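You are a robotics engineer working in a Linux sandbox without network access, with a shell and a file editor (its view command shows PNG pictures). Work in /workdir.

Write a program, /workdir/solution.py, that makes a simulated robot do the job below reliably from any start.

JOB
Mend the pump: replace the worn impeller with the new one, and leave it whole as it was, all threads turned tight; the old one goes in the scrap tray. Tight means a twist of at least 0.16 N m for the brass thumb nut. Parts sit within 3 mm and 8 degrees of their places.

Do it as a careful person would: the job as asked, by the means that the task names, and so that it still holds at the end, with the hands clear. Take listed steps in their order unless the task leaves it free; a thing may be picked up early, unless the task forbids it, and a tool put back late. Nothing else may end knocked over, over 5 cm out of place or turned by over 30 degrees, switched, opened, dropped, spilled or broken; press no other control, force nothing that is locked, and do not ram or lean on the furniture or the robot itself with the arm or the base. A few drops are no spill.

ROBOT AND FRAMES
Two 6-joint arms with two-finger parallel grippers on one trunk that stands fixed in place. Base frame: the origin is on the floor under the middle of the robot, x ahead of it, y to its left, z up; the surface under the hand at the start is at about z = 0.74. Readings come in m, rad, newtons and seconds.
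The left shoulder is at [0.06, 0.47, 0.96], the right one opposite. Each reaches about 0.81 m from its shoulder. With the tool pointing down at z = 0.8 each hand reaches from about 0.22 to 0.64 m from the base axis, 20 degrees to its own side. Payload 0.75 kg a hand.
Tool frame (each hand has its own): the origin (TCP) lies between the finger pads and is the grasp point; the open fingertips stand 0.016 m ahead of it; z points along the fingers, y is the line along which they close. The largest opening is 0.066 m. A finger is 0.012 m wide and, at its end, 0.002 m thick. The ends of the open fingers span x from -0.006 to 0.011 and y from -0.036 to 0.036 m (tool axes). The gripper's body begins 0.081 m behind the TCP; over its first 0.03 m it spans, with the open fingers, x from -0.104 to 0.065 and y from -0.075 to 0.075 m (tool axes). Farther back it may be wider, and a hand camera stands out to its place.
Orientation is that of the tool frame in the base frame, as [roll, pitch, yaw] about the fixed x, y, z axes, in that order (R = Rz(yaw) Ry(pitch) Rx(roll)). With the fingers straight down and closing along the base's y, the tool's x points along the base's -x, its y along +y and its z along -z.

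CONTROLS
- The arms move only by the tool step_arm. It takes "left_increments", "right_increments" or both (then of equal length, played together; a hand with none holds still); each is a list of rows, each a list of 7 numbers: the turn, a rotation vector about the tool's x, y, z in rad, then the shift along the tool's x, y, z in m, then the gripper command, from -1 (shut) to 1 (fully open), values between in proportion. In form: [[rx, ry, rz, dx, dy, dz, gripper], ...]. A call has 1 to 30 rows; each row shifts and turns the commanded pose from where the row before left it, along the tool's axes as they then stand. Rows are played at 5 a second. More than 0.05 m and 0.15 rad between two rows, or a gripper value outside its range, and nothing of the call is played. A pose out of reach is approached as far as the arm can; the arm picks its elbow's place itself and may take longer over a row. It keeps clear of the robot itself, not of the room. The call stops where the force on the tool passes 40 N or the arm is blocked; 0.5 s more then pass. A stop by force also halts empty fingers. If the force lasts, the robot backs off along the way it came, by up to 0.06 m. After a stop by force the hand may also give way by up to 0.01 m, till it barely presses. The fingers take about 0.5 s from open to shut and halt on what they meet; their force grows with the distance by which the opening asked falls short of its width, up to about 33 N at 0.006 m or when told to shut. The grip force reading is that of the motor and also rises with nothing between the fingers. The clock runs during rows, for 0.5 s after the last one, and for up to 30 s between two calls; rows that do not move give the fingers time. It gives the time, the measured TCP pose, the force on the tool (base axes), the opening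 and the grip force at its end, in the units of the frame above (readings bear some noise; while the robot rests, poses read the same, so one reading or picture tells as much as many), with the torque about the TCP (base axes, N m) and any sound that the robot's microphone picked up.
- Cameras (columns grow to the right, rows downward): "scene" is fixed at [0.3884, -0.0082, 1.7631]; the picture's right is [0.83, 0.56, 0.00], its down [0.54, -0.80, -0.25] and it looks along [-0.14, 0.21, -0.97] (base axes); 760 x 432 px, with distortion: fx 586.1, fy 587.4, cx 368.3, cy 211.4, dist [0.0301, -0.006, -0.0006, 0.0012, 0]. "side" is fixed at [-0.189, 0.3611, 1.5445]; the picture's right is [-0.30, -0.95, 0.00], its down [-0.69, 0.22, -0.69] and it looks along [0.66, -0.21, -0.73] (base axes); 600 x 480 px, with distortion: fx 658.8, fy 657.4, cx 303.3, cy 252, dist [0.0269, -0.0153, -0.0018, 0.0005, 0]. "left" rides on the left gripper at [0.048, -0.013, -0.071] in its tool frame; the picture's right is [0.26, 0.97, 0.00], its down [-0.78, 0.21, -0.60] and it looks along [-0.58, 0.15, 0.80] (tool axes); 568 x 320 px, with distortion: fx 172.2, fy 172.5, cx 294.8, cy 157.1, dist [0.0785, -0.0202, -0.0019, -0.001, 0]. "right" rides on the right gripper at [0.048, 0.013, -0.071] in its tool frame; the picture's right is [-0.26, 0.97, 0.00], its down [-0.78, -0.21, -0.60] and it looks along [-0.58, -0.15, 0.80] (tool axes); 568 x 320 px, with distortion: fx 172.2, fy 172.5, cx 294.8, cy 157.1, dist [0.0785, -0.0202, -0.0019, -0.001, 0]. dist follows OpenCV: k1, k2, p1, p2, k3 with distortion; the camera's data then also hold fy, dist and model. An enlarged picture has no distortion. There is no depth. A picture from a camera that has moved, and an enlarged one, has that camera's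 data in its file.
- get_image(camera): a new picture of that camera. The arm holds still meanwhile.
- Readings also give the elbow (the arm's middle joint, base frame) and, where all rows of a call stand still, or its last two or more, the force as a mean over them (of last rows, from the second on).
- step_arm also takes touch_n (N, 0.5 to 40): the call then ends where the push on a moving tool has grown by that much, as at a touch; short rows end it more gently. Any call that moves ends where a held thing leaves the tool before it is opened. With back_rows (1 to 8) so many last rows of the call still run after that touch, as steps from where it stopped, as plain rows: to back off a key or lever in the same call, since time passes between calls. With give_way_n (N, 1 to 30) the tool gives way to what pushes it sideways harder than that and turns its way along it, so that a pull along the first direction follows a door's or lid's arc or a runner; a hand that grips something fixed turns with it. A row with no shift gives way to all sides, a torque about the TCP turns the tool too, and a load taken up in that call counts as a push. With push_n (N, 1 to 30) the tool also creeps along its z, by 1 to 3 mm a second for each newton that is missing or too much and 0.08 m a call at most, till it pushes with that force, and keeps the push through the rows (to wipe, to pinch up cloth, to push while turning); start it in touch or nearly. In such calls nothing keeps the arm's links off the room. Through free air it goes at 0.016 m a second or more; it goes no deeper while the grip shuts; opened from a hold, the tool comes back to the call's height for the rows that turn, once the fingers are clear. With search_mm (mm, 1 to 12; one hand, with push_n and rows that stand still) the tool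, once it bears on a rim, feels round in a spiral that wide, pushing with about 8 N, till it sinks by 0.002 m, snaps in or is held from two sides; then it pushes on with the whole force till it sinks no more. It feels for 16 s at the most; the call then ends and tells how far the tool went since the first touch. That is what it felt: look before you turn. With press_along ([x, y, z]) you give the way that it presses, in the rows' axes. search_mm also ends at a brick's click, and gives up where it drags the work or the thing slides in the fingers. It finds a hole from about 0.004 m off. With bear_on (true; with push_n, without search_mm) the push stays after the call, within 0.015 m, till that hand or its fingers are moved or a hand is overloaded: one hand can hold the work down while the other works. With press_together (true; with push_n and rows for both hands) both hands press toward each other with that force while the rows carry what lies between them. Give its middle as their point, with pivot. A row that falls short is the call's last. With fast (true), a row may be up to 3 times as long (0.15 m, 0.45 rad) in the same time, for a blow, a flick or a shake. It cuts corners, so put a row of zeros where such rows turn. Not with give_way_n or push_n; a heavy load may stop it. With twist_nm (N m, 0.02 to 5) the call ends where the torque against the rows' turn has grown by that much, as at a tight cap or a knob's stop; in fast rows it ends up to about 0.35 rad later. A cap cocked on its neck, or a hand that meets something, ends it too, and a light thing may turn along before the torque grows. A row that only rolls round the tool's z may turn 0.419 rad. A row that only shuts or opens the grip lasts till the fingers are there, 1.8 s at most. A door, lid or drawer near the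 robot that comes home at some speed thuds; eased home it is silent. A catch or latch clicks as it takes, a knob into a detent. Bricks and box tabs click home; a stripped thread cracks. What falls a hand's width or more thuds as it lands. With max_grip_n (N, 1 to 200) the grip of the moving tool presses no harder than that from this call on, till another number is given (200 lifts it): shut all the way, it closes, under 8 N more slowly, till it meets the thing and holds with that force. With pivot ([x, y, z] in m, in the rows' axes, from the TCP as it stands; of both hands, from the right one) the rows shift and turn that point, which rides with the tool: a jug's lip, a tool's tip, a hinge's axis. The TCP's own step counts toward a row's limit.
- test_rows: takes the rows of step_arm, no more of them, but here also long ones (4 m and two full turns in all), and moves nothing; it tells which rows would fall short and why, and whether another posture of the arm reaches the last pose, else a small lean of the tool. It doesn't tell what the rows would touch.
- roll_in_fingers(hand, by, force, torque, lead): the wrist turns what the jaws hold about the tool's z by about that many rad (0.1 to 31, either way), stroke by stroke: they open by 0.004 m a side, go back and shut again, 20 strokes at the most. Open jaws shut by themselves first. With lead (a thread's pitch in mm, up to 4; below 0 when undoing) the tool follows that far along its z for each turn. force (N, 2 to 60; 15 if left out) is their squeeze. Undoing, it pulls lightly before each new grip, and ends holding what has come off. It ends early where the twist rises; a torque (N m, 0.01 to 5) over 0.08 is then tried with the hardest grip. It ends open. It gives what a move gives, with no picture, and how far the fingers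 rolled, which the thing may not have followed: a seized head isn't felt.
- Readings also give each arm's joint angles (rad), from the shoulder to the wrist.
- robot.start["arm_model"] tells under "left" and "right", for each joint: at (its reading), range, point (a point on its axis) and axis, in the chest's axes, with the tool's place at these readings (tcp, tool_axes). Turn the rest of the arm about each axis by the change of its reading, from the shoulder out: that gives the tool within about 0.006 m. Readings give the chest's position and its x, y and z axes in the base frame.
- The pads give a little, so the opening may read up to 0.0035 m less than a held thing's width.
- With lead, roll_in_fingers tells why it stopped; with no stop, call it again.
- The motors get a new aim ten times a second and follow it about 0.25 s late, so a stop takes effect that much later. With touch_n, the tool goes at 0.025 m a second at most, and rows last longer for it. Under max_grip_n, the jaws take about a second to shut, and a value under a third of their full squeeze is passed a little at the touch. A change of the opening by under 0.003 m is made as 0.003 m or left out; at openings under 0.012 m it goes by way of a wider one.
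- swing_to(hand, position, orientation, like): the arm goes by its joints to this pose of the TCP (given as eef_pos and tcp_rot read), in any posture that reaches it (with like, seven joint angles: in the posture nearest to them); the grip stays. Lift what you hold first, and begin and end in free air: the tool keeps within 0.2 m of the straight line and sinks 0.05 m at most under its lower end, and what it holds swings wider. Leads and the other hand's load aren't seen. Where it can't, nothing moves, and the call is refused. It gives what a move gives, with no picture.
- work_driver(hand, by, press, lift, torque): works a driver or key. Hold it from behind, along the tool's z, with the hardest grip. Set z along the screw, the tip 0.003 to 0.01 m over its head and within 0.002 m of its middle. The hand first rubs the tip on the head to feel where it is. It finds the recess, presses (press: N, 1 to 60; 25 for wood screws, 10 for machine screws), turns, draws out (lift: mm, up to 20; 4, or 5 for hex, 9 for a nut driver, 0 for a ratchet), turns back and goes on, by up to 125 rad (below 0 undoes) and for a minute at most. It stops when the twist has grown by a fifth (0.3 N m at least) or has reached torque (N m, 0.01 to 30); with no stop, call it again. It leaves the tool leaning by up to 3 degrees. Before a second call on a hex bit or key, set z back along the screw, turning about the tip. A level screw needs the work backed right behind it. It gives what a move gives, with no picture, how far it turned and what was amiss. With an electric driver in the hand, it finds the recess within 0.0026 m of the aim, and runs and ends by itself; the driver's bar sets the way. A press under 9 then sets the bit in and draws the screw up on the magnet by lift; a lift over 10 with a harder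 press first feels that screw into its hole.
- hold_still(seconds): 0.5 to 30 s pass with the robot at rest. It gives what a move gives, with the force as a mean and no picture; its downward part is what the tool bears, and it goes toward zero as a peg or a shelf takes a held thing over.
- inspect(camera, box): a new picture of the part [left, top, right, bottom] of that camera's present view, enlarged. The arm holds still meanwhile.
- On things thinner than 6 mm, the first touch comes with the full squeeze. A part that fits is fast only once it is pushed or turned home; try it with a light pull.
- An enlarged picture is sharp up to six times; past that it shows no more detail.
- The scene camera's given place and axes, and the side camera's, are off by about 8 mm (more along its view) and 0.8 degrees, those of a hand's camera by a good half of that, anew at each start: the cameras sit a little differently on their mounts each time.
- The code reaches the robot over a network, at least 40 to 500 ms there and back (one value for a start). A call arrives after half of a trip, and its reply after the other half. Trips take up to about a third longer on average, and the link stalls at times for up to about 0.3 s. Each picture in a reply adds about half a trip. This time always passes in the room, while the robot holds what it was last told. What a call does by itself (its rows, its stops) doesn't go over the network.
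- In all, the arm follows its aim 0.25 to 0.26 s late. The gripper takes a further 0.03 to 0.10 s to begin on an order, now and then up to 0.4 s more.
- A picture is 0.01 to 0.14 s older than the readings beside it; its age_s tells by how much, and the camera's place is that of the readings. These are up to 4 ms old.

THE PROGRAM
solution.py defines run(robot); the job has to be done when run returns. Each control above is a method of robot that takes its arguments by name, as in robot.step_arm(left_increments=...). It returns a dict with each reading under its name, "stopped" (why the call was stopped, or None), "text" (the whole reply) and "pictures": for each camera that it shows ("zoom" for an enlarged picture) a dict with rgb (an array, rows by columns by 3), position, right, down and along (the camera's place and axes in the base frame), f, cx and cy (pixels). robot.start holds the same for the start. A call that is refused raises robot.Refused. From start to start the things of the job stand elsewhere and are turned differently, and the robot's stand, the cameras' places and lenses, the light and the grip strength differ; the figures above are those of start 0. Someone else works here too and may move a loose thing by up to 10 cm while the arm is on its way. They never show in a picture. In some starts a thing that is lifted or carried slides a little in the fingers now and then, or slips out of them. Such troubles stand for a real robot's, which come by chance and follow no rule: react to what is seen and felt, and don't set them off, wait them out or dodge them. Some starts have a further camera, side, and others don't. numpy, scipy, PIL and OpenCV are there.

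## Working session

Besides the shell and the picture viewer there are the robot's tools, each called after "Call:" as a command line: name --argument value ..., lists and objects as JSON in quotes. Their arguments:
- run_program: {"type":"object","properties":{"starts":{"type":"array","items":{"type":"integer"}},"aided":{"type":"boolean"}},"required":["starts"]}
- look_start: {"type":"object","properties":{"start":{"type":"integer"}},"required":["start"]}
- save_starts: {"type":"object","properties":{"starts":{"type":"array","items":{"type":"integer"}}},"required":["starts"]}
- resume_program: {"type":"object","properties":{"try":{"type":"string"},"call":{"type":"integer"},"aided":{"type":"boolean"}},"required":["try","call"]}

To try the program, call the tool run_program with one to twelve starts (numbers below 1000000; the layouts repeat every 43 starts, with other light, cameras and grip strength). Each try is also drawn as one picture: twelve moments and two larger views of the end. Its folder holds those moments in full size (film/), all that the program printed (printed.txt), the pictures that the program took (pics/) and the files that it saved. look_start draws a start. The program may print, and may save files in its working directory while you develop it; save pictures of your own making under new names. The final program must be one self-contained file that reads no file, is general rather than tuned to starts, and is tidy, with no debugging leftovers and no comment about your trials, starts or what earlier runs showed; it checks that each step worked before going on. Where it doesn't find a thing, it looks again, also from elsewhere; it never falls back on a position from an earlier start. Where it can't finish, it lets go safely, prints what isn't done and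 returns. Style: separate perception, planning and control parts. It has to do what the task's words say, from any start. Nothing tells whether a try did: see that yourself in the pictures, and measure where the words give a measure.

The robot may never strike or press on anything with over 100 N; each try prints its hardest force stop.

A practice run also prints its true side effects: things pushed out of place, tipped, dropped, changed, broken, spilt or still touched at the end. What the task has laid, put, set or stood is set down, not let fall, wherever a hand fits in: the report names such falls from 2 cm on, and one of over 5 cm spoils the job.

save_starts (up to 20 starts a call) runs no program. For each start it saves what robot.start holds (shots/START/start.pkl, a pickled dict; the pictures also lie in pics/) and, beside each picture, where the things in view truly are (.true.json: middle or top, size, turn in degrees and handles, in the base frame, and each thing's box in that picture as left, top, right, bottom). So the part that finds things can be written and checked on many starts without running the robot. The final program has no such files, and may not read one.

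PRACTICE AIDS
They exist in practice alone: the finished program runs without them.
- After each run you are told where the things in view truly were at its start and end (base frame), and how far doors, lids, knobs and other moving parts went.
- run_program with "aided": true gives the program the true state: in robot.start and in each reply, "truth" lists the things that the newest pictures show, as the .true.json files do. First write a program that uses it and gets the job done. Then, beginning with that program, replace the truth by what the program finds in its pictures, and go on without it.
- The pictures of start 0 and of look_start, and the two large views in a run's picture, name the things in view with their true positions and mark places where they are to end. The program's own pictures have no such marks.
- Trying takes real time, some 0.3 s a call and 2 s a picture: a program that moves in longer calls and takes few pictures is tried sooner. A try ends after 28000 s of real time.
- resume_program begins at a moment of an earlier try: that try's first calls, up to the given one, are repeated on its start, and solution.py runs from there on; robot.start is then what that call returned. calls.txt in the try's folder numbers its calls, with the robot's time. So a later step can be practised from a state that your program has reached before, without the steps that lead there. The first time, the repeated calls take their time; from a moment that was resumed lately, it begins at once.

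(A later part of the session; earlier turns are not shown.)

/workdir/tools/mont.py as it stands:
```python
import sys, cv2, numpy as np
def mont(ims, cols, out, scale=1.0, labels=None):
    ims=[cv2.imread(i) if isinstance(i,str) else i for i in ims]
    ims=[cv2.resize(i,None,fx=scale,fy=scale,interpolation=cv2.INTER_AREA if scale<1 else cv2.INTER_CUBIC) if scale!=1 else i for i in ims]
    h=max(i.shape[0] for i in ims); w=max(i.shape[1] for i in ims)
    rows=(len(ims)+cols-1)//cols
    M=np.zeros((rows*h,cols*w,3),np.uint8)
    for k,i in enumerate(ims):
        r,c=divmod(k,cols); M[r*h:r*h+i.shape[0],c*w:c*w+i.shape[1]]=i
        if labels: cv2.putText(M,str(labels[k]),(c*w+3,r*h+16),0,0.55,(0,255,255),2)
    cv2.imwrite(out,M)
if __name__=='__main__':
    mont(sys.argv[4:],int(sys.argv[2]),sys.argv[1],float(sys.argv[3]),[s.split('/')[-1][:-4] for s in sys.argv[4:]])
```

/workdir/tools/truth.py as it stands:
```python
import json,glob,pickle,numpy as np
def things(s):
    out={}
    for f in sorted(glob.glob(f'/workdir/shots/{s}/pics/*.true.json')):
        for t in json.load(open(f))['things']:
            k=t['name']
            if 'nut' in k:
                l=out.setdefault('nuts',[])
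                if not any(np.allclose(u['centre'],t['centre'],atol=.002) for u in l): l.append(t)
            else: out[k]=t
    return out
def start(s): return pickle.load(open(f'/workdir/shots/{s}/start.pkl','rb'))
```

Call:
run_program --starts '[9]' --aided true

```text
start 9: the program crashed; ended at 1 s after 4 calls; force stops 0; side effects: none; picture: runs/004_start9/film.png
truly, at the start (base frame, m): new impeller middle [0.435, 0.16, 0.754], turned 78.0 degrees; black pump cover middle [0.374, 0.0, 0.872], turned -90.0 degrees; brass thumb nut middle [0.431, 0.0, 0.868], turned -90.0 degrees; brass thumb nut middle [0.357, 0.047, 0.868], turned -90.0 degrees; brass thumb nut middle [0.357, -0.047, 0.868], turned -90.0 degrees; worn impeller middle [0.379, 0.0, 0.861], turned -90.0 degrees; pump scrap top [0.389, -0.3, 0.744], turned -90.0 degrees; scrap tray middle [0.389, -0.3, 0.757], turned -90.0 degrees
truly, at the end (base frame, m): new impeller middle [0.435, 0.16, 0.754], turned 78.0 degrees; black pump cover middle [0.374, 0.0, 0.872], turned -90.0 degrees; brass thumb nut middle [0.431, 0.0, 0.868], turned -90.0 degrees; brass thumb nut middle [0.357, 0.047, 0.868], turned -90.0 degrees; brass thumb nut middle [0.357, -0.047, 0.868], turned -90.0 degrees; worn impeller middle [0.379, 0.0, 0.861], turned -90.0 degrees; pump scrap top [0.389, -0.3, 0.744], turned -90.0 degrees; scrap tray middle [0.389, -0.3, 0.757], turned -90.0 degrees
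 'tilt': 0, 'foot_top_z': [0.74, 0.768]}, {'name': 'black pump cover', 'centre': [0.374, 0.0, 0.872], 'size': [0.115, 0.134, 0.056], 'yaw': -90.0, 'tilt': 0, 'foot_top_z': [0.844, 0.9]}, {'name': 'brass thumb nut', 'centre': [0.431, 0.0, 0.868], 'size': [0.024, 0.024, 0.033], 'yaw': -90.0, 'tilt': 0, 'foot_top_z': [0.852, 0.885]}, {'name': 'brass thumb nut', 'centre': [0.357, 0.047, 0.868], 'size': [0.024, 0.024, 0.033], 'yaw': -90.0, 'tilt': 0, 'foot_top_z': [0.852, 0.885]}, {'name': 'brass thumb nut', 'centre': [0.357, -0.047, 0.868], 'size': [0.024, 0.024, 0.033], 'yaw': -90.0, 'tilt': 0, 'foot_top_z': [0.852, 0.885]}, {'name': 'worn impeller', 'centre': [0.379, 0.0, 0.861], 'size': [0.056, 0.056, 0.028], 'yaw': -90.0, 'tilt': 0, 'foot_top_z': [0.847, 0.875]}, {'name': 'pump scrap', 'top': [0.389, -0.3, 0.744], 'size': [0.144, 0.114], 'yaw': -90.0}, {'name': 'scrap tray', 'centre': [0.389, -0.3, 0.757], 'size': [0.15, 0.12, 0.035], 'yaw': -90.0, 'tilt': 0, 'foot_top_z': [0.74, 0.775]}]
1.33 times; it has an f, cx and cy of its own
{'zoom': {'position': array([0.2591, 0.6211, 1.4086]), 'right': array([-0.982, -0.189,  0.   ]), 'down': array([-0.1114,  0.5786, -0.8079]), 'along': array([ 0.1527, -0.7934, -0.5893]), 'f': 779.8, 'cx': 419.7, 'cy': 201.8, 'age_s': 0.044, 'rgb': (479, 600, 3)}}
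2.99 times; it has an f, cx and cy of its own
{'zoom': {'position': array([0.2591, 0.6211, 1.4086]), 'right': array([-0.982, -0.189,  0.   ]), 'down': array([-0.1114,  0.5786, -0.8079]), 'along': array([ 0.1527, -0.7934, -0.5893]), 'f': 1752.2, 'cx': 280.0, 'cy': -24.0, 'age_s': 0.037, 'rgb': (479, 600, 3)}}
7.50 times; it has an f, cx and cy of its own
{'zoom': {'position': array([0.2591, 0.6211, 1.4086]), 'right': array([-0.982, -0.189,  0.   ]), 'down': array([-0.1114,  0.5786, -0.8079]), 'along': array([ 0.1527, -0.7934, -0.5893]), 'f': 4401.4, 'cx': 774.5, 'cy': -1098.1, 'age_s': 0.029, 'rgb': (479, 600, 3)}}
Traceback (most recent call last):
  File "solution.py", line 7, in run
    r=robot.inspect(camera=cam,box=box)
Refused: 440 is not a number from 0 to 432
```

```bash
cd /workdir; ls runs/*/ runs/*/pics; cat runs/004_start9/calls.txt; python3 tools/mont.py tmp/a.png 3 1.0 runs/004_start9/pics/00[1-3]*.png
```

```text
runs/004_start9/:
calls.txt
film
film.png
pics
printed.txt
solution.py

runs/004_start9/pics:
000_left.json
000_left.png
000_right.json
000_right.png
000_scene.json
000_scene.png
000_side.json
000_side.png
001_zoom.json
001_zoom.png
002_zoom.json
002_zoom.png
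003_zoom.json
003_zoom.png
1 0.1 s inspect
2 0.4 s inspect
3 0.7 s inspect
```

View /workdir/tmp/a.png

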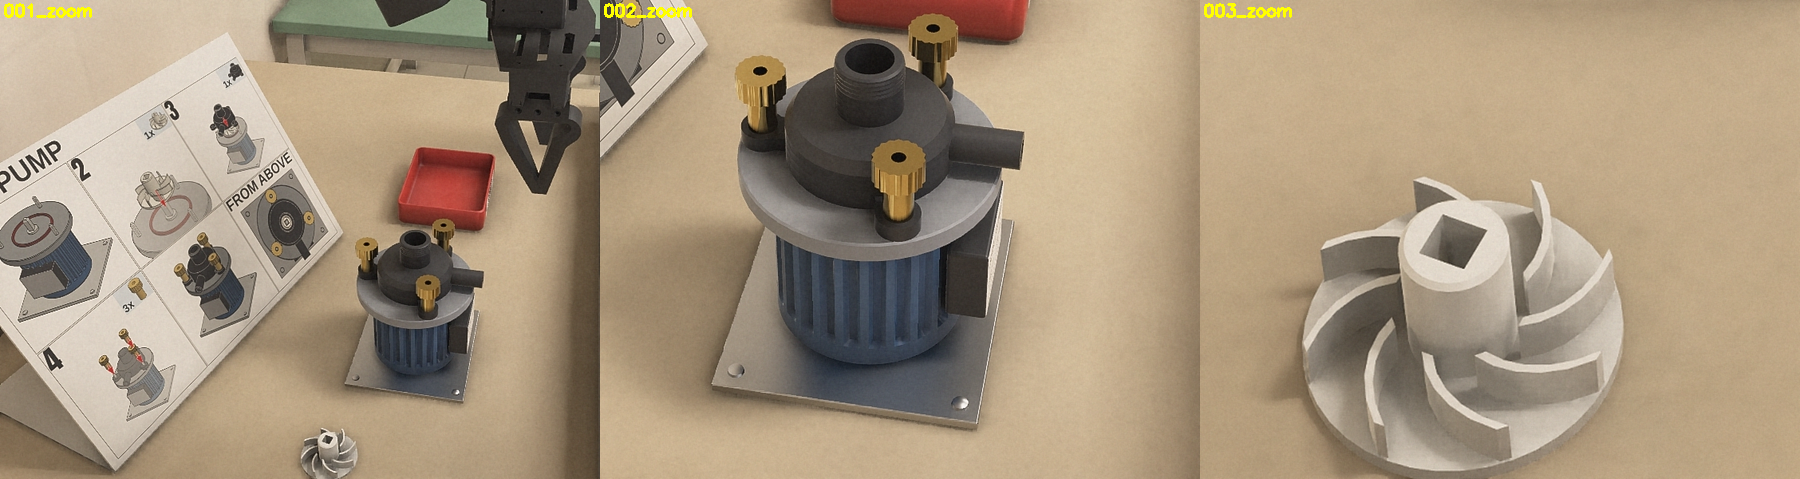

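```bash
cd /workdir; cat > solution.py <<'E'
import numpy as np, cv2
def run(robot):
    print(dir(robot))
    for cam,box in [('scene',[380,0,470,80]),('scene',[415,40,505,120]),('scene',[480,70,570,150]),('scene',[360,50,440,130]),('scene',[400,90,480,165]),('scene',[450,125,540,200])]:
        r=robot.inspect(camera=cam,box=box)
    r=robot.step_arm(left_increments=[[0,0,0,0,0,0.01,1]])
    print(r['text']); print(r.keys(), r['pictures'].keys())
    r=robot.test_rows(left_increments=[[0,0,0,0,0,0.1,1]])
    print(r)
    r=robot.test_rows(left_increments=[[0,0,0,0.0,0.9,0.1,1]])
    print(r)
    r=robot.hold_still(seconds=0.5)
    print(r)
    r=robot.get_image(camera='left')
    print(r['text'], r.keys())
E
```

```text
(no output)
```

Call:
run_program --starts '[7]' --aided true

```text
start 7: the program ran to its end; ended at 4 s after 11 calls; force stops 0; side effects: none; picture: runs/005_start7/film.png
truly, at the start (base frame, m): new impeller middle [0.43, 0.262, 0.754], turned -102.0 degrees; black pump cover middle [0.374, 0.1, 0.872], turned -90.0 degrees; brass thumb nut middle [0.431, 0.1, 0.868], turned -90.0 degrees; brass thumb nut middle [0.357, 0.147, 0.868], turned -90.0 degrees; brass thumb nut middle [0.357, 0.053, 0.868], turned -90.0 degrees; worn impeller middle [0.379, 0.1, 0.861], turned -90.0 degrees; pump scrap top [0.389, -0.2, 0.744], turned -90.0 degrees; scrap tray middle [0.389, -0.2, 0.757], turned -90.0 degrees
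truly, at the end (base frame, m): new impeller middle [0.43, 0.262, 0.754], turned -102.0 degrees; black pump cover middle [0.374, 0.1, 0.872], turned -90.0 degrees; brass thumb nut middle [0.431, 0.1, 0.868], turned -90.0 degrees; brass thumb nut middle [0.357, 0.147, 0.868], turned -90.0 degrees; brass thumb nut middle [0.357, 0.053, 0.868], turned -90.0 degrees; worn impeller middle [0.379, 0.1, 0.861], turned -90.0 degrees; pump scrap top [0.389, -0.2, 0.744], turned -90.0 degrees; scrap tray middle [0.389, -0.2, 0.757], turned -90.0 degrees
.2571]\nright_eef_pos: [0.2812, -0.0732, 1.0497]\nright_tcp_rot: [-3.133, -0.005, -3.14]\nright_ft_force: [-3.3, -4.0, -2.0]\nright_mean force: [-2.39, -3.53, -2.41]\nright_torque: [0.18, -0.11, -0.01]\nright_grip_width: 0.0659\nright_finger_force: 0.1\nright_joint angles: [1.063, 0.346, 0.0, 1.134, 0.0, 1.672, 1.059]\nright_elbow: [0.1368, -0.3319, 1.222]\nchest position: [0.0, -0.0, 0.9599]\nchest axes: [[1.0, 0.0, 0.0], [0.0, 1.0, 0.0], [0.0, 0.0, 1.0]]', 't': 3.7, 'left_eef_pos': [0.2941, 0.1981, 1.1324], 'left_tcp_rot': [3.127, -0.014, 3.14], 'left_ft_force': [6.2, -7.5, 7.5], 'left_mean force': [6.53, -7.94, 7.33], 'left_torque': [0.23, 0.17, 0.02], 'left_grip_width': 0.0659, 'left_finger_force': 0.0, 'left_joint angles': [0.859, 0.044, 0.0, 1.276, 0.002, 1.843, 0.857], 'left_elbow': [0.107, 0.415, 1.2571], 'right_eef_pos': [0.2812, -0.0732, 1.0497], 'right_tcp_rot': [-3.133, -0.005, -3.14], 'right_ft_force': [-3.3, -4.0, -2.0], 'right_mean force': [-2.39, -3.53, -2.41], 'right_torque': [0.18, -0.11, -0.01], 'right_grip_width': 0.0659, 'right_finger_force': 0.1, 'right_joint angles': [1.063, 0.346, 0.0, 1.134, 0.0, 1.672, 1.059], 'right_elbow': [0.1368, -0.3319, 1.222], 'chest position': [0.0, -0.0, 0.9599], 'chest axes':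 [[1.0, 0.0, 0.0], [0.0, 1.0, 0.0], [0.0, 0.0, 1.0]], 'truth': [{'name': 'new impeller', 'centre': [0.43, 0.262, 0.754], 'size': [0.056, 0.056, 0.028], 'yaw': -102.0, 'tilt': 0, 'foot_top_z': [0.74, 0.768]}, {'name': 'black pump cover', 'centre': [0.374, 0.1, 0.872], 'size': [0.115, 0.134, 0.056], 'yaw': -90.0, 'tilt': 0, 'foot_top_z': [0.844, 0.9]}, {'name': 'brass thumb nut', 'centre': [0.431, 0.1, 0.868], 'size': [0.024, 0.024, 0.033], 'yaw': -90.0, 'tilt': 0, 'foot_top_z': [0.852, 0.885]}, {'name': 'brass thumb nut', 'centre': [0.357, 0.147, 0.868], 'size': [0.024, 0.024, 0.033], 'yaw': -90.0, 'tilt': 0, 'foot_top_z': [0.852, 0.885]}, {'name': 'brass thumb nut', 'centre': [0.357, 0.053, 0.868], 'size': [0.024, 0.024, 0.033], 'yaw': -90.0, 'tilt': 0, 'foot_top_z': [0.852, 0.885]}, {'name': 'worn impeller', 'centre': [0.379, 0.1, 0.861], 'size': [0.056, 0.056, 0.028], 'yaw': -90.0, 'tilt': 0, 'foot_top_z': [0.847, 0.875]}, {'name': 'pump scrap', 'top': [0.389, -0.2, 0.744], 'size': [0.144, 0.114], 'yaw': -90.0}, {'name': 'scrap tray', 'centre': [0.389, -0.2, 0.757], 'size': [0.15, 0.12, 0.035], 'yaw': -90.0, 'tilt': 0, 'foot_top_z': [0.74, 0.775]}], 'pictures': {}}
taken dict_keys(['stopped', 'text', 'taken', 'truth', 'pictures'])
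```

```bash
cd /workdir; cut -c1-700 runs/005_start7/printed.txt | head -50;  cat runs/005_start7/calls.txt; ls runs/005_start7/pics; python3 tools/mont.py tmp/a.png 3 0.9 runs/005_start7/pics/00[1-6]*.png
```

```text
['Refused', '__class__', '__delattr__', '__dict__', '__dir__', '__doc__', '__eq__', '__firstlineno__', '__format__', '__ge__', '__getattr__', '__getattribute__', '__getstate__', '__gt__', '__hash__', '__init__', '__init_subclass__', '__le__', '__lt__', '__module__', '__ne__', '__new__', '__reduce__', '__reduce_ex__', '__repr__', '__setattr__', '__sizeof__', '__static_attributes__', '__str__', '__subclasshook__', '__weakref__', '_answer', '_n', 'start']
t: 2.3
left_eef_pos: [0.2941, 0.1979, 1.1329]
left_tcp_rot: [3.128, -0.012, 3.14]
left_ft_force: [7.3, -7.6, 7.4]
left_torque: [0.26, 0.18, 0.0]
left_grip_width: 0.0659
left_finger_force: 0.0
left_joint angles: [0.859, 0.044, 0.0, 1.272, 0.002, 1.845, 0.857]
left_elbow: [0.107, 0.415, 1.2571]
right_eef_pos: [0.2812, -0.0732, 1.0496]
right_tcp_rot: [-3.133, -0.005, -3.14]
right_ft_force: [-2.8, -4.6, -2.5]
right_torque: [0.17, -0.16, 0.0]
right_grip_width: 0.0659
right_finger_force: 0.0
right_joint angles: [1.063, 0.346, 0.0, 1.134, 0.0, 1.672, 1.059]
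right_elbow: [0.1368, -0.3319, 1.222]
left joints allow a turn about the tool's z of: [3.84, -2.094]
chest position: [0.0, -0.0, 0.9599]
chest axes: [[1.0, 0.0, 0.0], [0.0, 1.0, 0.0], [0.0, 0.0, 1.0]]
dict_keys(['stopped', 'text', 't', 'left_eef_pos', 'left_tcp_rot', 'left_ft_force', 'left_torque', 'left_grip_width', 'left_finger_force', 'left_joint angles', 'left_elbow', 'right_eef_pos', 'right_tcp_rot', 'right_ft_force', 'right_torque', 'right_grip_width', 'right_finger_force', 'right_joint angles', 'right_elbow', "left joints allow a turn about the tool's z of", 'chest position', 'chest axes', 'truth', 'pictures']) dict_keys([])
{'stopped': None, 'text': 'every row is in reach', 'every row is in reach': '', 'truth': [{'name': 'new impeller', 'centre': [0.43, 0.262, 0.754], 'size': [0.056, 0.056, 0.028], 'yaw': -102.0, 'tilt': 0, 'foot_top_z': [0.74, 0.768]}, {'name': 'black pump cover', 'centre': [0.374, 0.1, 0.872], 'size': [0.115, 0.134, 0.056], 'yaw': -90.0, 'tilt': 0, 'foot_top_z': [0.844, 0.9]}, {'name': 'brass thumb nut', 'centre': [0.431, 0.1, 0.868], 'size': [0.024, 0.024, 0.033], 'yaw': -90.0, 'tilt': 0, 'foot_top_z': [0.852, 0.885]}, {'name': 'brass thumb nut', 'centre': [0.357, 0.147, 0.868], 'size': [0.024, 0.024, 0.033], 'yaw': -90.0, 'tilt': 0, 'foot_top_z': [0.852, 0.885]}, {'name': 'brass thumb nut',
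{'stopped': None, 'text': 'left hand would fall short: row 1 (row 1: the arm is stretched; short by 0.155 m and 0.0 rad; no clear posture reaches the last pose from here)', 'left hand would fall short': 'row 1 (row 1: the arm is stretched; short by 0.155 m and 0.0 rad; no clear posture reaches the last pose from here)', 'truth': [{'name': 'new impeller', 'centre': [0.43, 0.262, 0.754], 'size': [0.056, 0.056, 0.028], 'yaw': -102.0, 'tilt': 0, 'foot_top_z': [0.74, 0.768]}, {'name': 'black pump cover', 'centre': [0.374, 0.1, 0.872], 'size': [0.115, 0.134, 0.056], 'yaw': -90.0, 'tilt': 0, 'foot_top_z': [0.844, 0.9]}, {'name': 'brass thumb nut', 'centre': [0.431, 0.1, 0.868], 'size': [0.024, 0.02
{'stopped': None, 'text': 't: 3.7\nleft_eef_pos: [0.2941, 0.1981, 1.1324]\nleft_tcp_rot: [3.127, -0.014, 3.14]\nleft_ft_force: [6.2, -7.5, 7.5]\nleft_mean force: [6.53, -7.94, 7.33]\nleft_torque: [0.23, 0.17, 0.02]\nleft_grip_width: 0.0659\nleft_finger_force: 0.0\nleft_joint angles: [0.859, 0.044, 0.0, 1.276, 0.002, 1.843, 0.857]\nleft_elbow: [0.107, 0.415, 1.2571]\nright_eef_pos: [0.2812, -0.0732, 1.0497]\nright_tcp_rot: [-3.133, -0.005, -3.14]\nright_ft_force: [-3.3, -4.0, -2.0]\nright_mean force: [-2.39, -3.53, -2.41]\nright_torque: [0.18, -0.11, -0.01]\nright_grip_width: 0.0659\nright_finger_force: 0.1\nright_joint angles: [1.063, 0.346, 0.0, 1.134, 0.0, 1.672, 1.059]\nright_elbow: [0.13
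taken dict_keys(['stopped', 'text', 'taken', 'truth', 'pictures'])
1 0.1 s inspect
2 0.3 s inspect
3 0.7 s inspect
4 0.9 s inspect
5 1.2 s inspect
6 1.4 s inspect
7 2.3 s step_arm
8 2.5 s test_rows
9 2.6 s test_rows
10 3.7 s hold_still
11 3.9 s get_image
000_left.json
000_left.png
000_right.json
000_right.png
000_scene.json
000_scene.png
000_side.json
000_side.png
001_zoom.json
001_zoom.png
002_zoom.json
002_zoom.png
003_zoom.json
003_zoom.png
004_zoom.json
004_zoom.png
005_zoom.json
005_zoom.png
006_zoom.json
006_zoom.png
011_left.json
011_left.png
```

View /workdir/tmp/a.png

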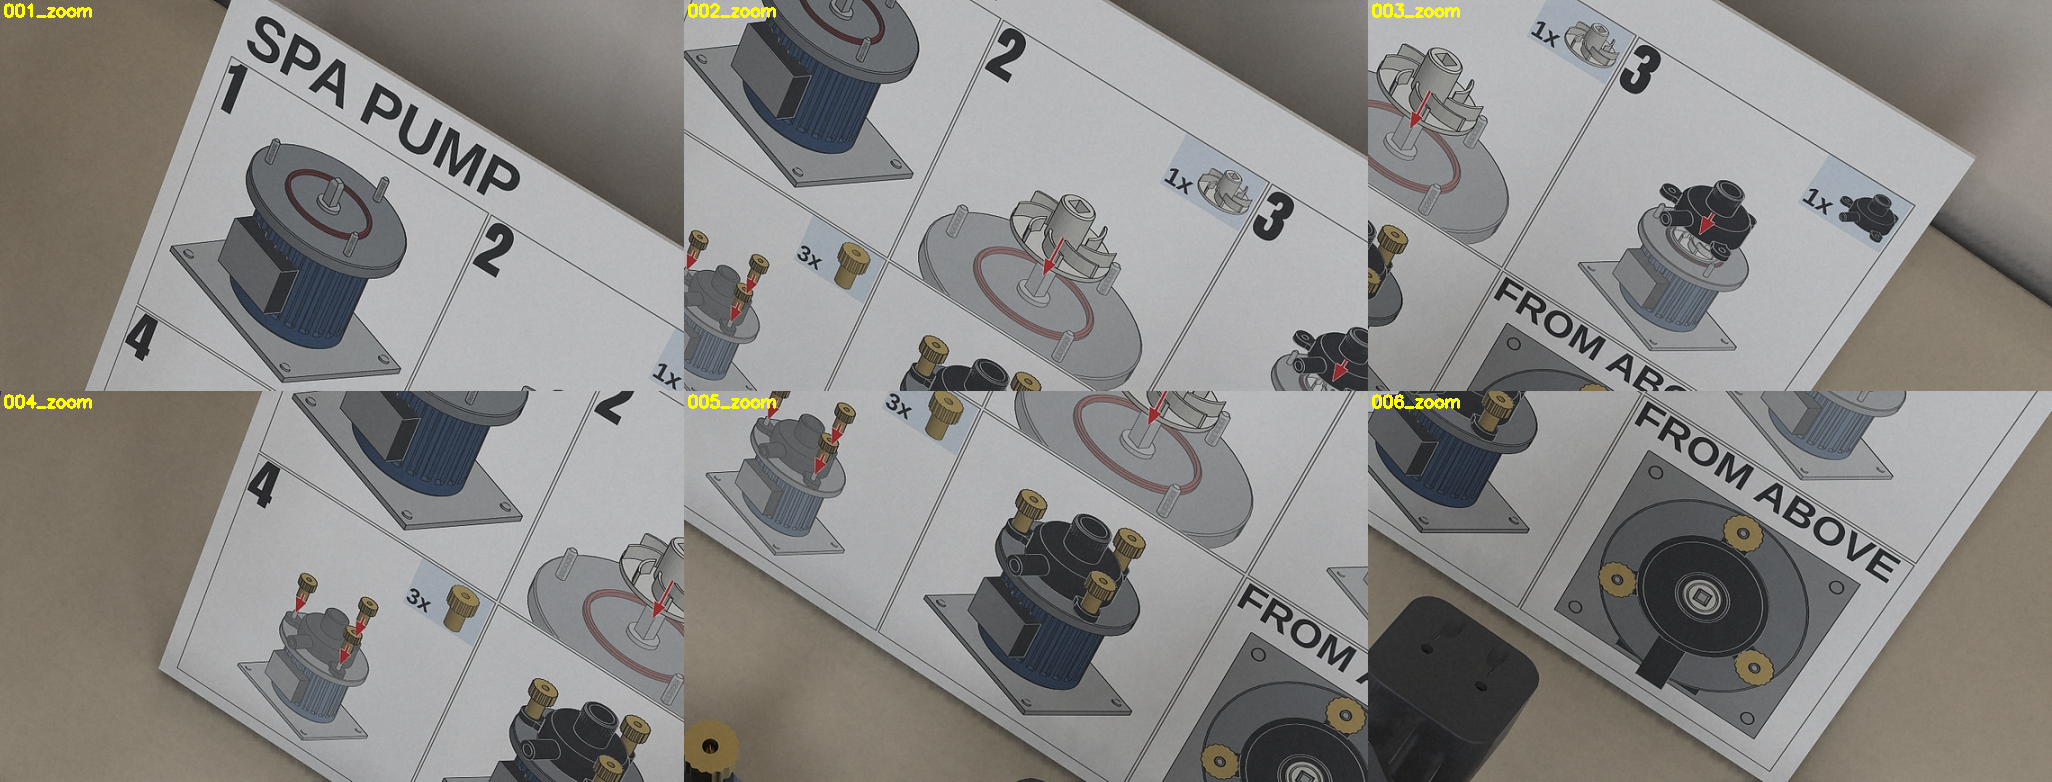

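```bash
cd /workdir
cat > solution.py <<'E'
import numpy as np, cv2, pickle
from scipy.spatial.transform import Rotation as Rot
LOG=[]
def pose(r,h): return np.array(r[h+'_eef_pos']), Rot.from_euler('xyz',r[h+'_tcp_rot']).as_matrix()
def down(yaw,lean=0):
    return Rot.from_euler('z',yaw).as_matrix()@Rot.from_euler('y',-lean).as_matrix()@np.diag([-1.,1,-1])
class A:
    def __init__(s,robot,h):
        s.robot=robot; s.h=h; s.p,s.R=pose(robot.start,h); s.g=1
    def go(s,p,R,n=None,tag='',**k):
        p=np.array(p,float); rv=Rot.from_matrix(s.R.T@R).as_rotvec()
        n=n or max(1,int(np.ceil(max(np.linalg.norm(p-s.p)/0.03,np.linalg.norm(rv)/0.14))))
        rows=[];Rc=s.R
        for i in range(n):
            rows.append([*(rv/n),*(Rc.T@(p-s.p)/n),s.g]); Rc=Rc@Rot.from_rotvec(rv/n).as_matrix()
        r=s.robot.step_arm(**{s.h+'_increments':[[float(x) for x in w] for w in rows]},**k)
        s.p,s.R=p,R
        pm,Rm=pose(r,s.h)
        print(tag,r['t'],'err mm',((pm-p)*1e3).round(1),'deg',np.degrees(Rot.from_matrix(Rm@R.T).as_rotvec()).round(2),r[s.h+'_joint angles'],r[s.h+'_ft_force'],r['stopped'] or '')
        LOG.append(dict(kind='go',h=s.h,p=p,R=R,r=r,tag=tag))
        return r
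    def still(s):
        r=s.robot.hold_still(seconds=1.0); pm,Rm=pose(r,s.h)
        print('  still',((pm-s.p)*1e3).round(1)); LOG.append(dict(kind='still',h=s.h,p=s.p,R=s.R,r=r))
    def pic(s,box=None,cam=None):
        cam=cam or s.h
        r=s.robot.inspect(camera=cam,box=box) if box else s.robot.get_image(camera=cam)
        LOG.append(dict(kind='pic',cam=cam,box=box,r=r))
def run(robot):
    LOG.append(dict(kind='start',r=robot.start))
    L=A(robot,'left'); Rr=A(robot,'right')
    Rr.go([0.25,-0.35,1.05],down(0.5))
    c=np.array([0.379,0.1,0]); y0=-0.86
    L.go(c+[0,0,1.0],down(y0)); L.still(); L.pic(); L.pic([150,0,434,160])
    for d in [(1,0,0),(-1,0,0),(0,1,0),(0,-1,0),(0,0,1),(0,0,-1)]:
        for i in range(8): L.go(L.p+np.array(d)*0.001,L.R,tag=str(d))
    for dy,z,dx in [(0,.95,0),(0.8,.95,0),(1.6,.95,0),(2.4,.95,0),(-0.8,.95,0),(-1.6,.95,0),(0,.94,0.05)]:
        L.go(c+[dx,0,z],down(y0+dy)); L.still(); L.pic(); L.pic([150,0,434,160])
    L.g=-1; L.go(L.p,L.R); L.pic(); L.pic([220,80,362,160])
    pickle.dump(LOG,open('log.pkl','wb'))
E
```

```text
(no output)
```

Call:
run_program --starts '[7]' --aided true

```text
start 7: the program ran to its end; ended at 77 s after 84 calls; force stops 0; side effects: none; picture: runs/006_start7/film.png
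truly, at the start (base frame, m): new impeller middle [0.43, 0.262, 0.754], turned -102.0 degrees; black pump cover middle [0.374, 0.1, 0.872], turned -90.0 degrees; brass thumb nut middle [0.431, 0.1, 0.868], turned -90.0 degrees; brass thumb nut middle [0.357, 0.147, 0.868], turned -90.0 degrees; brass thumb nut middle [0.357, 0.053, 0.868], turned -90.0 degrees; worn impeller middle [0.379, 0.1, 0.861], turned -90.0 degrees; pump scrap top [0.389, -0.2, 0.744], turned -90.0 degrees; scrap tray middle [0.389, -0.2, 0.757], turned -90.0 degrees
truly, at the end (base frame, m): new impeller middle [0.43, 0.262, 0.754], turned -102.0 degrees; black pump cover middle [0.374, 0.1, 0.872], turned -90.0 degrees; brass thumb nut middle [0.431, 0.1, 0.868], turned -90.0 degrees; brass thumb nut middle [0.357, 0.147, 0.868], turned -90.0 degrees; brass thumb nut middle [0.357, 0.053, 0.868], turned -90.0 degrees; worn impeller middle [0.379, 0.1, 0.861], turned -90.0 degrees; pump scrap top [0.389, -0.2, 0.744], turned -90.0 degrees; spa pump leaflet middle [0.664, 0.044, 0.873], turned -87.0 degrees; scrap tray middle [0.389, -0.2, 0.757], turned -90.0 degrees
02] [-7.4, 8.7, -6.3] 
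(0, 0, 1) 40.2 err mm [ 0.5  0.6 -5.2] deg [0.67 0.45 0.08] [0.859, 0.478, 0.0, 1.084, -0.002, 1.593, -0.002] [-7.8, 8.2, -5.2] 
(0, 0, 1) 41.1 err mm [ 0.6  0.5 -5.9] deg [0.67 0.45 0.08] [0.859, 0.478, 0.0, 1.082, -0.002, 1.593, -0.002] [-6.3, 8.0, -6.0] 
(0, 0, -1) 41.9 err mm [ 0.6  0.4 -4.7] deg [0.58 0.38 0.08] [0.859, 0.478, 0.0, 1.082, -0.002, 1.595, -0.002] [-1.9, 3.4, -3.3] 
(0, 0, -1) 42.8 err mm [ 0.6  0.5 -3.6] deg [0.58 0.38 0.08] [0.859, 0.478, 0.0, 1.082, -0.002, 1.595, -0.002] [1.3, 0.2, 0.0] 
(0, 0, -1) 43.7 err mm [ 0.6  0.3 -2.6] deg [0.58 0.38 0.08] [0.859, 0.478, 0.0, 1.082, -0.002, 1.593, -0.002] [4.1, -4.2, 1.9] 
(0, 0, -1) 44.5 err mm [ 0.8  0.1 -1.8] deg [0.45 0.27 0.08] [0.859, 0.478, 0.0, 1.082, -0.002, 1.59, -0.002] [5.8, -6.1, 4.9] 
(0, 0, -1) 45.4 err mm [ 1.  -0.2 -1. ] deg [0.36 0.19 0.08] [0.859, 0.478, 0.0, 1.082, -0.002, 1.588, -0.002] [5.3, -6.1, 4.7] 
(0, 0, -1) 46.2 err mm [ 0.6 -0.2 -2.2] deg [0.45 0.27 0.08] [0.859, 0.478, 0.0, 1.089, -0.002, 1.583, -0.002] [6.8, -7.7, 4.7] 
(0, 0, -1) 47.1 err mm [ 0.5 -0.1 -1.4] deg [0.45 0.27 0.08] [0.859, 0.478, 0.0, 1.091, -0.002, 1.583, -0.002] [5.7, -6.4, 4.3] 
(0, 0, -1) 48.0 err mm [ 0.9 -0.2 -2.3] deg [0.45 0.27 0.08] [0.859, 0.478, 0.0, 1.098, -0.002, 1.574, -0.002] [6.1, -6.4, 6.4] 
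 49.0 err mm [ 1.8 -1.5  6.6] deg [-0.24 -0.33  0.08] [0.859, 0.483, 0.0, 1.227, -0.002, 1.426, 0.0] [0.1, -0.1, 5.3] 
  still [ 1.9 -1.4  5. ]
 52.9 err mm [ 0.3 -0.5  0.9] deg [-0.1  -0.11 -0.38] [0.859, 0.485, 0.0, 1.244, 0.0, 1.412, 0.792] [-4.2, 6.3, -0.7] 
  still [ 0.3 -0.6  0.9]
 56.9 err mm [ 0.2 -0.5  0.8] deg [-0.07 -0.06 -0.31] [0.859, 0.485, 0.0, 1.243, 0.0, 1.412, 1.593] [1.7, -0.7, 1.6] 
  still [ 0.1 -0.5  0.5]
 60.8 err mm [ 0.  -0.4  0.4] deg [-0.   -0.02 -0.31] [0.86, 0.485, 0.0, 1.244, 0.0, 1.412, 2.393] [-4.8, 5.5, -1.1] 
  still [ 0.  -0.5  0.4]
 64.7 err mm [ 0.2 -0.4  0.4] deg [-4.0000e-02 -1.0000e-02 -1.3898e+02] [0.859, 0.487, 0.0, 1.243, 0.0, 1.412, 3.056] [-6.1, 6.7, -2.0] 
  still [ 0.4 -0.4  0.5]
 68.6 err mm [ 0.6 -0.3  0.2] deg [-3.0000e-02  2.0000e-02 -1.3835e+02] [0.859, 0.487, 0.0, 1.243, 0.002, 1.412, 2.267] [0.3, -0.3, 1.7] 
  still [ 0.6 -0.2  0. ]
 72.8 err mm [-64.7 -14.    7.4] deg [1.2000e-01 6.4000e-01 1.7295e+02] [0.899, 0.489, 0.0, 1.25, 0.005, 1.4, 3.056] [4.4, -4.2, 4.9] 
  still [-64.8 -13.9   7. ]
 76.1 err mm [-64.7 -14.1   6.5] deg [  0.18   0.57 172.95] [0.899, 0.489, 0.0, 1.251, 0.007, 1.398, 3.056] [-2.5, 3.5, 1.1]
```

```bash
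cd /workdir; ls runs/006_start7; head -40 runs/006_start7/printed.txt; python3 tools/mont.py tmp/a.png 3 1.0 $(ls runs/006_start7/pics/*_left.png runs/006_start7/pics/*_zoom.png | grep -v 000_ | sort | awk 'NR<=6 || NR>15')
```

```text
calls.txt
film
film.png
log.pkl
pics
printed.txt
solution.py
 2.6 err mm [ 1.6  1.5 -0.6] deg [0.64 0.09 0.26] [0.557, -0.44, 0.0, 2.037, 0.01, 1.541, 0.052] [6.7, 4.7, 3.3] 
 4.7 err mm [-2.   5.1  2.6] deg [0.28 0.12 0.65] [0.857, 0.452, 0.0, 1.124, -0.002, 1.573, 0.007] [-9.5, 11.6, -4.2] 
  still [-1.7  4.2  2.3]
(1, 0, 0) 7.6 err mm [-0.9  2.   2.6] deg [-0.03 -0.14  0.25] [0.857, 0.461, 0.0, 1.108, -0.002, 1.571, 0.002] [-10.7, 13.3, -5.3] 
(1, 0, 0) 8.4 err mm [-1.3  1.3  1.8] deg [-0.03 -0.14  0.25] [0.857, 0.466, 0.0, 1.105, -0.002, 1.571, 0.002] [-11.3, 13.5, -4.8] 
(1, 0, 0) 9.2 err mm [-1.5  0.4  1.7] deg [-0.07 -0.18  0.2 ] [0.857, 0.469, 0.0, 1.1, -0.002, 1.571, 0.0] [-12.1, 13.8, -5.4] 
(1, 0, 0) 10.1 err mm [-1.8  0.8  1.8] deg [-0.07 -0.18  0.2 ] [0.855, 0.471, 0.0, 1.096, -0.002, 1.573, -0.002] [-12.5, 13.0, -5.8] 
(1, 0, 0) 10.9 err mm [-1.1 -0.1  2.6] deg [-0.07 -0.18  0.2 ] [0.855, 0.476, 0.0, 1.084, -0.002, 1.58, -0.003] [-12.7, 13.4, -5.3] 
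(1, 0, 0) 11.8 err mm [-1.2  0.3  2.2] deg [-0.07 -0.18  0.2 ] [0.852, 0.478, 0.0, 1.082, -0.002, 1.58, -0.005] [-11.8, 13.1, -6.2] 
(1, 0, 0) 12.6 err mm [-0.7 -0.1  2. ] deg [-0.03 -0.14  0.2 ] [0.85, 0.485, 0.0, 1.072, -0.002, 1.583, -0.007] [-13.4, 12.5, -7.0] 
(1, 0, 0) 13.5 err mm [-0.6  0.2  2.3] deg [-0.03 -0.14  0.2 ] [0.848, 0.487, 0.0, 1.07, -0.002, 1.585, -0.009] [-12.7, 13.7, -6.8] 
(-1, 0, 0) 14.3 err mm [0.5 0.1 2.3] deg [-0.03 -0.14  0.2 ] [0.848, 0.487, 0.0, 1.07, -0.002, 1.585, -0.009] [-5.9, 5.4, -1.4] 
(-1, 0, 0) 15.4 err mm [1.5 0.1 2.1] deg [-0.03 -0.14  0.2 ] [0.848, 0.487, 0.0, 1.07, -0.002, 1.585, -0.009] [4.3, -2.2, 5.4] 
(-1, 0, 0) 16.2 err mm [2.4 0.2 1.9] deg [-0.03 -0.14  0.2 ] [0.848, 0.487, 0.0, 1.07, -0.002, 1.585, -0.009] [2.8, -2.2, 2.9] 
(-1, 0, 0) 17.1 err mm [2.5 0.7 0.2] deg [0.19 0.04 0.2 ] [0.848, 0.487, 0.0, 1.075, -0.002, 1.585, -0.009] [5.6, -5.5, 4.5] 
(-1, 0, 0) 17.9 err mm [ 2.1  0.1 -1. ] deg [0.36 0.19 0.14] [0.852, 0.487, 0.0, 1.079, -0.002, 1.583, -0.005] [7.7, -7.2, 5.8] 
(-1, 0, 0) 18.8 err mm [ 2.   0.7 -2.7] deg [0.58 0.38 0.08] [0.853, 0.487, 0.0, 1.086, -0.002, 1.581, -0.005] [8.7, -8.0, 4.2] 
(-1, 0, 0) 19.6 err mm [ 2.7  0.7 -3.2] deg [0.58 0.38 0.08] [0.853, 0.487, 0.0, 1.087, -0.002, 1.581, -0.005] [8.9, -8.8, 5.7] 
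(-1, 0, 0) 20.5 err mm [ 2.4  0.  -4.8] deg [0.67 0.45 0.02] [0.857, 0.487, 0.0, 1.091, -0.002, 1.58, -0.003] [9.1, -8.4, 5.5] 
(0, 1, 0) 21.3 err mm [ 1.8 -0.5 -6.9] deg [0.88 0.64 0.08] [0.857, 0.487, 0.0, 1.098, -0.002, 1.576, -0.002] [9.1, -10.9, 5.3] 
(0, 1, 0) 22.2 err mm [ 1.7 -1.4 -7. ] deg [0.88 0.64 0.08] [0.857, 0.487, 0.0, 1.1, -0.002, 1.576, -0.002] [8.8, -10.0, 3.7] 
(0, 1, 0) 23.0 err mm [ 1.  -1.7 -8.2] deg [1.06 0.79 0.08] [0.857, 0.487, 0.0, 1.105, -0.002, 1.574, -0.002] [11.5, -12.9, 3.9] 
(0, 1, 0) 23.9 err mm [ 0.4 -2.1 -9.8] deg [1.19 0.9  0.08] [0.857, 0.485, 0.0, 1.11, -0.002, 1.573, -0.002] [11.9, -14.7, 3.4] 
(0, 1, 0) 24.8 err mm [  0.8  -2.2 -10.6] deg [1.27 0.98 0.19] [0.855, 0.485, 0.0, 1.114, -0.002, 1.571, -0.003] [11.8, -14.8, 3.8] 
(0, 1, 0) 25.6 err mm [  0.5  -1.4 -13.8] deg [1.49 1.17 0.19] [0.853, 0.483, 0.0, 1.126, -0.002, 1.566, -0.005] [14.1, -15.9, 3.1] 
(0, 1, 0) 26.5 err mm [  0.5  -2.2 -13.7] deg [1.49 1.17 0.19] [0.853, 0.483, 0.0, 1.127, -0.002, 1.566, -0.005] [13.1, -15.5, 2.9] 
(0, 1, 0) 27.3 err mm [  0.6  -2.  -13.9] deg [1.49 1.17 0.19] [0.852, 0.48, 0.0, 1.133, -0.002, 1.564, -0.007] [13.0, -15.9, 3.6] 
(0, -1, 0) 28.2 err mm [  0.6  -0.9 -13.8] deg [1.49 1.17 0.19] [0.852, 0.48, 0.0, 1.133, -0.002, 1.562, -0.007] [12.3, -15.6, 2.8] 
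(0, -1, 0) 29.0 err mm [  0.6   0.2 -13.7] deg [1.49 1.17 0.19] [0.852, 0.48, 0.0, 1.133, -0.002, 1.562, -0.007] [4.7, -5.6, -1.8] 
(0, -1, 0) 30.0 err mm [  0.7   1.1 -13.1] deg [1.4  1.09 0.19] [0.852, 0.48, 0.0, 1.131, -0.002, 1.562, -0.007] [-2.0, 2.1, -5.7] 
(0, -1, 0) 30.9 err mm [  1.3   1.4 -11.6] deg [1.27 0.98 0.19] [0.852, 0.478, 0.0, 1.127, -0.002, 1.564, -0.007] [-2.0, 2.9, -6.1] 
(0, -1, 0) 31.7 err mm [ 1.6  1.5 -9.8] deg [1.06 0.79 0.14] [0.852, 0.478, 0.0, 1.122, -0.002, 1.566, -0.007] [-3.1, 5.6, -7.1] 
(0, -1, 0) 32.6 err mm [ 1.6  1.3 -8.1] deg [0.88 0.64 0.14] [0.853, 0.478, 0.0, 1.117, -0.002, 1.566, -0.005] [-3.9, 7.4, -6.3] 
(0, -1, 0) 33.4 err mm [ 1.7  1.8 -7.1] deg [0.75 0.53 0.08] [0.853, 0.478, 0.0, 1.112, -0.002, 1.567, -0.005] [-6.0, 7.3, -6.0] 
(0, -1, 0) 34.3 err mm [ 2.   1.8 -5.8] deg [0.58 0.38 0.08] [0.855, 0.478, 0.0, 1.108, -0.002, 1.569, -0.003] [-6.7, 9.0, -5.9] 
(0, 0, 1) 35.1 err mm [ 1.5  1.8 -6.4] deg [0.67 0.45 0.08] [0.855, 0.478, 0.0, 1.107, -0.002, 1.571, -0.003] [-5.3, 7.8, -6.2] 
(0, 0, 1) 36.0 err mm [ 1.5  1.  -5.5] deg [0.58 0.38 0.08] [0.857, 0.478, 0.0, 1.101, -0.002, 1.574, -0.003] [-6.6, 8.9, -5.0] 
(0, 0, 1) 36.8 err mm [ 0.4  0.9 -5.9] deg [0.67 0.45 0.08] [0.859, 0.478, 0.0, 1.1, -0.002, 1.58, -0.002] [-6.2, 8.6, -6.6] 
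(0, 0, 1) 37.6 err mm [ 0.7  0.6 -4.1] deg [0.49 0.31 0.08] [0.859, 0.478, 0.0, 1.091, -0.002, 1.585, -0.002] [-6.4, 9.0, -7.2] 
(0, 0, 1) 38.5 err mm [ 0.7  0.5 -4.9] deg [0.49 0.31 0.08] [0.859, 0.478, 0.0, 1.089, -0.002, 1.585, -0.002] [-4.7, 6.2, -5.1] 
```

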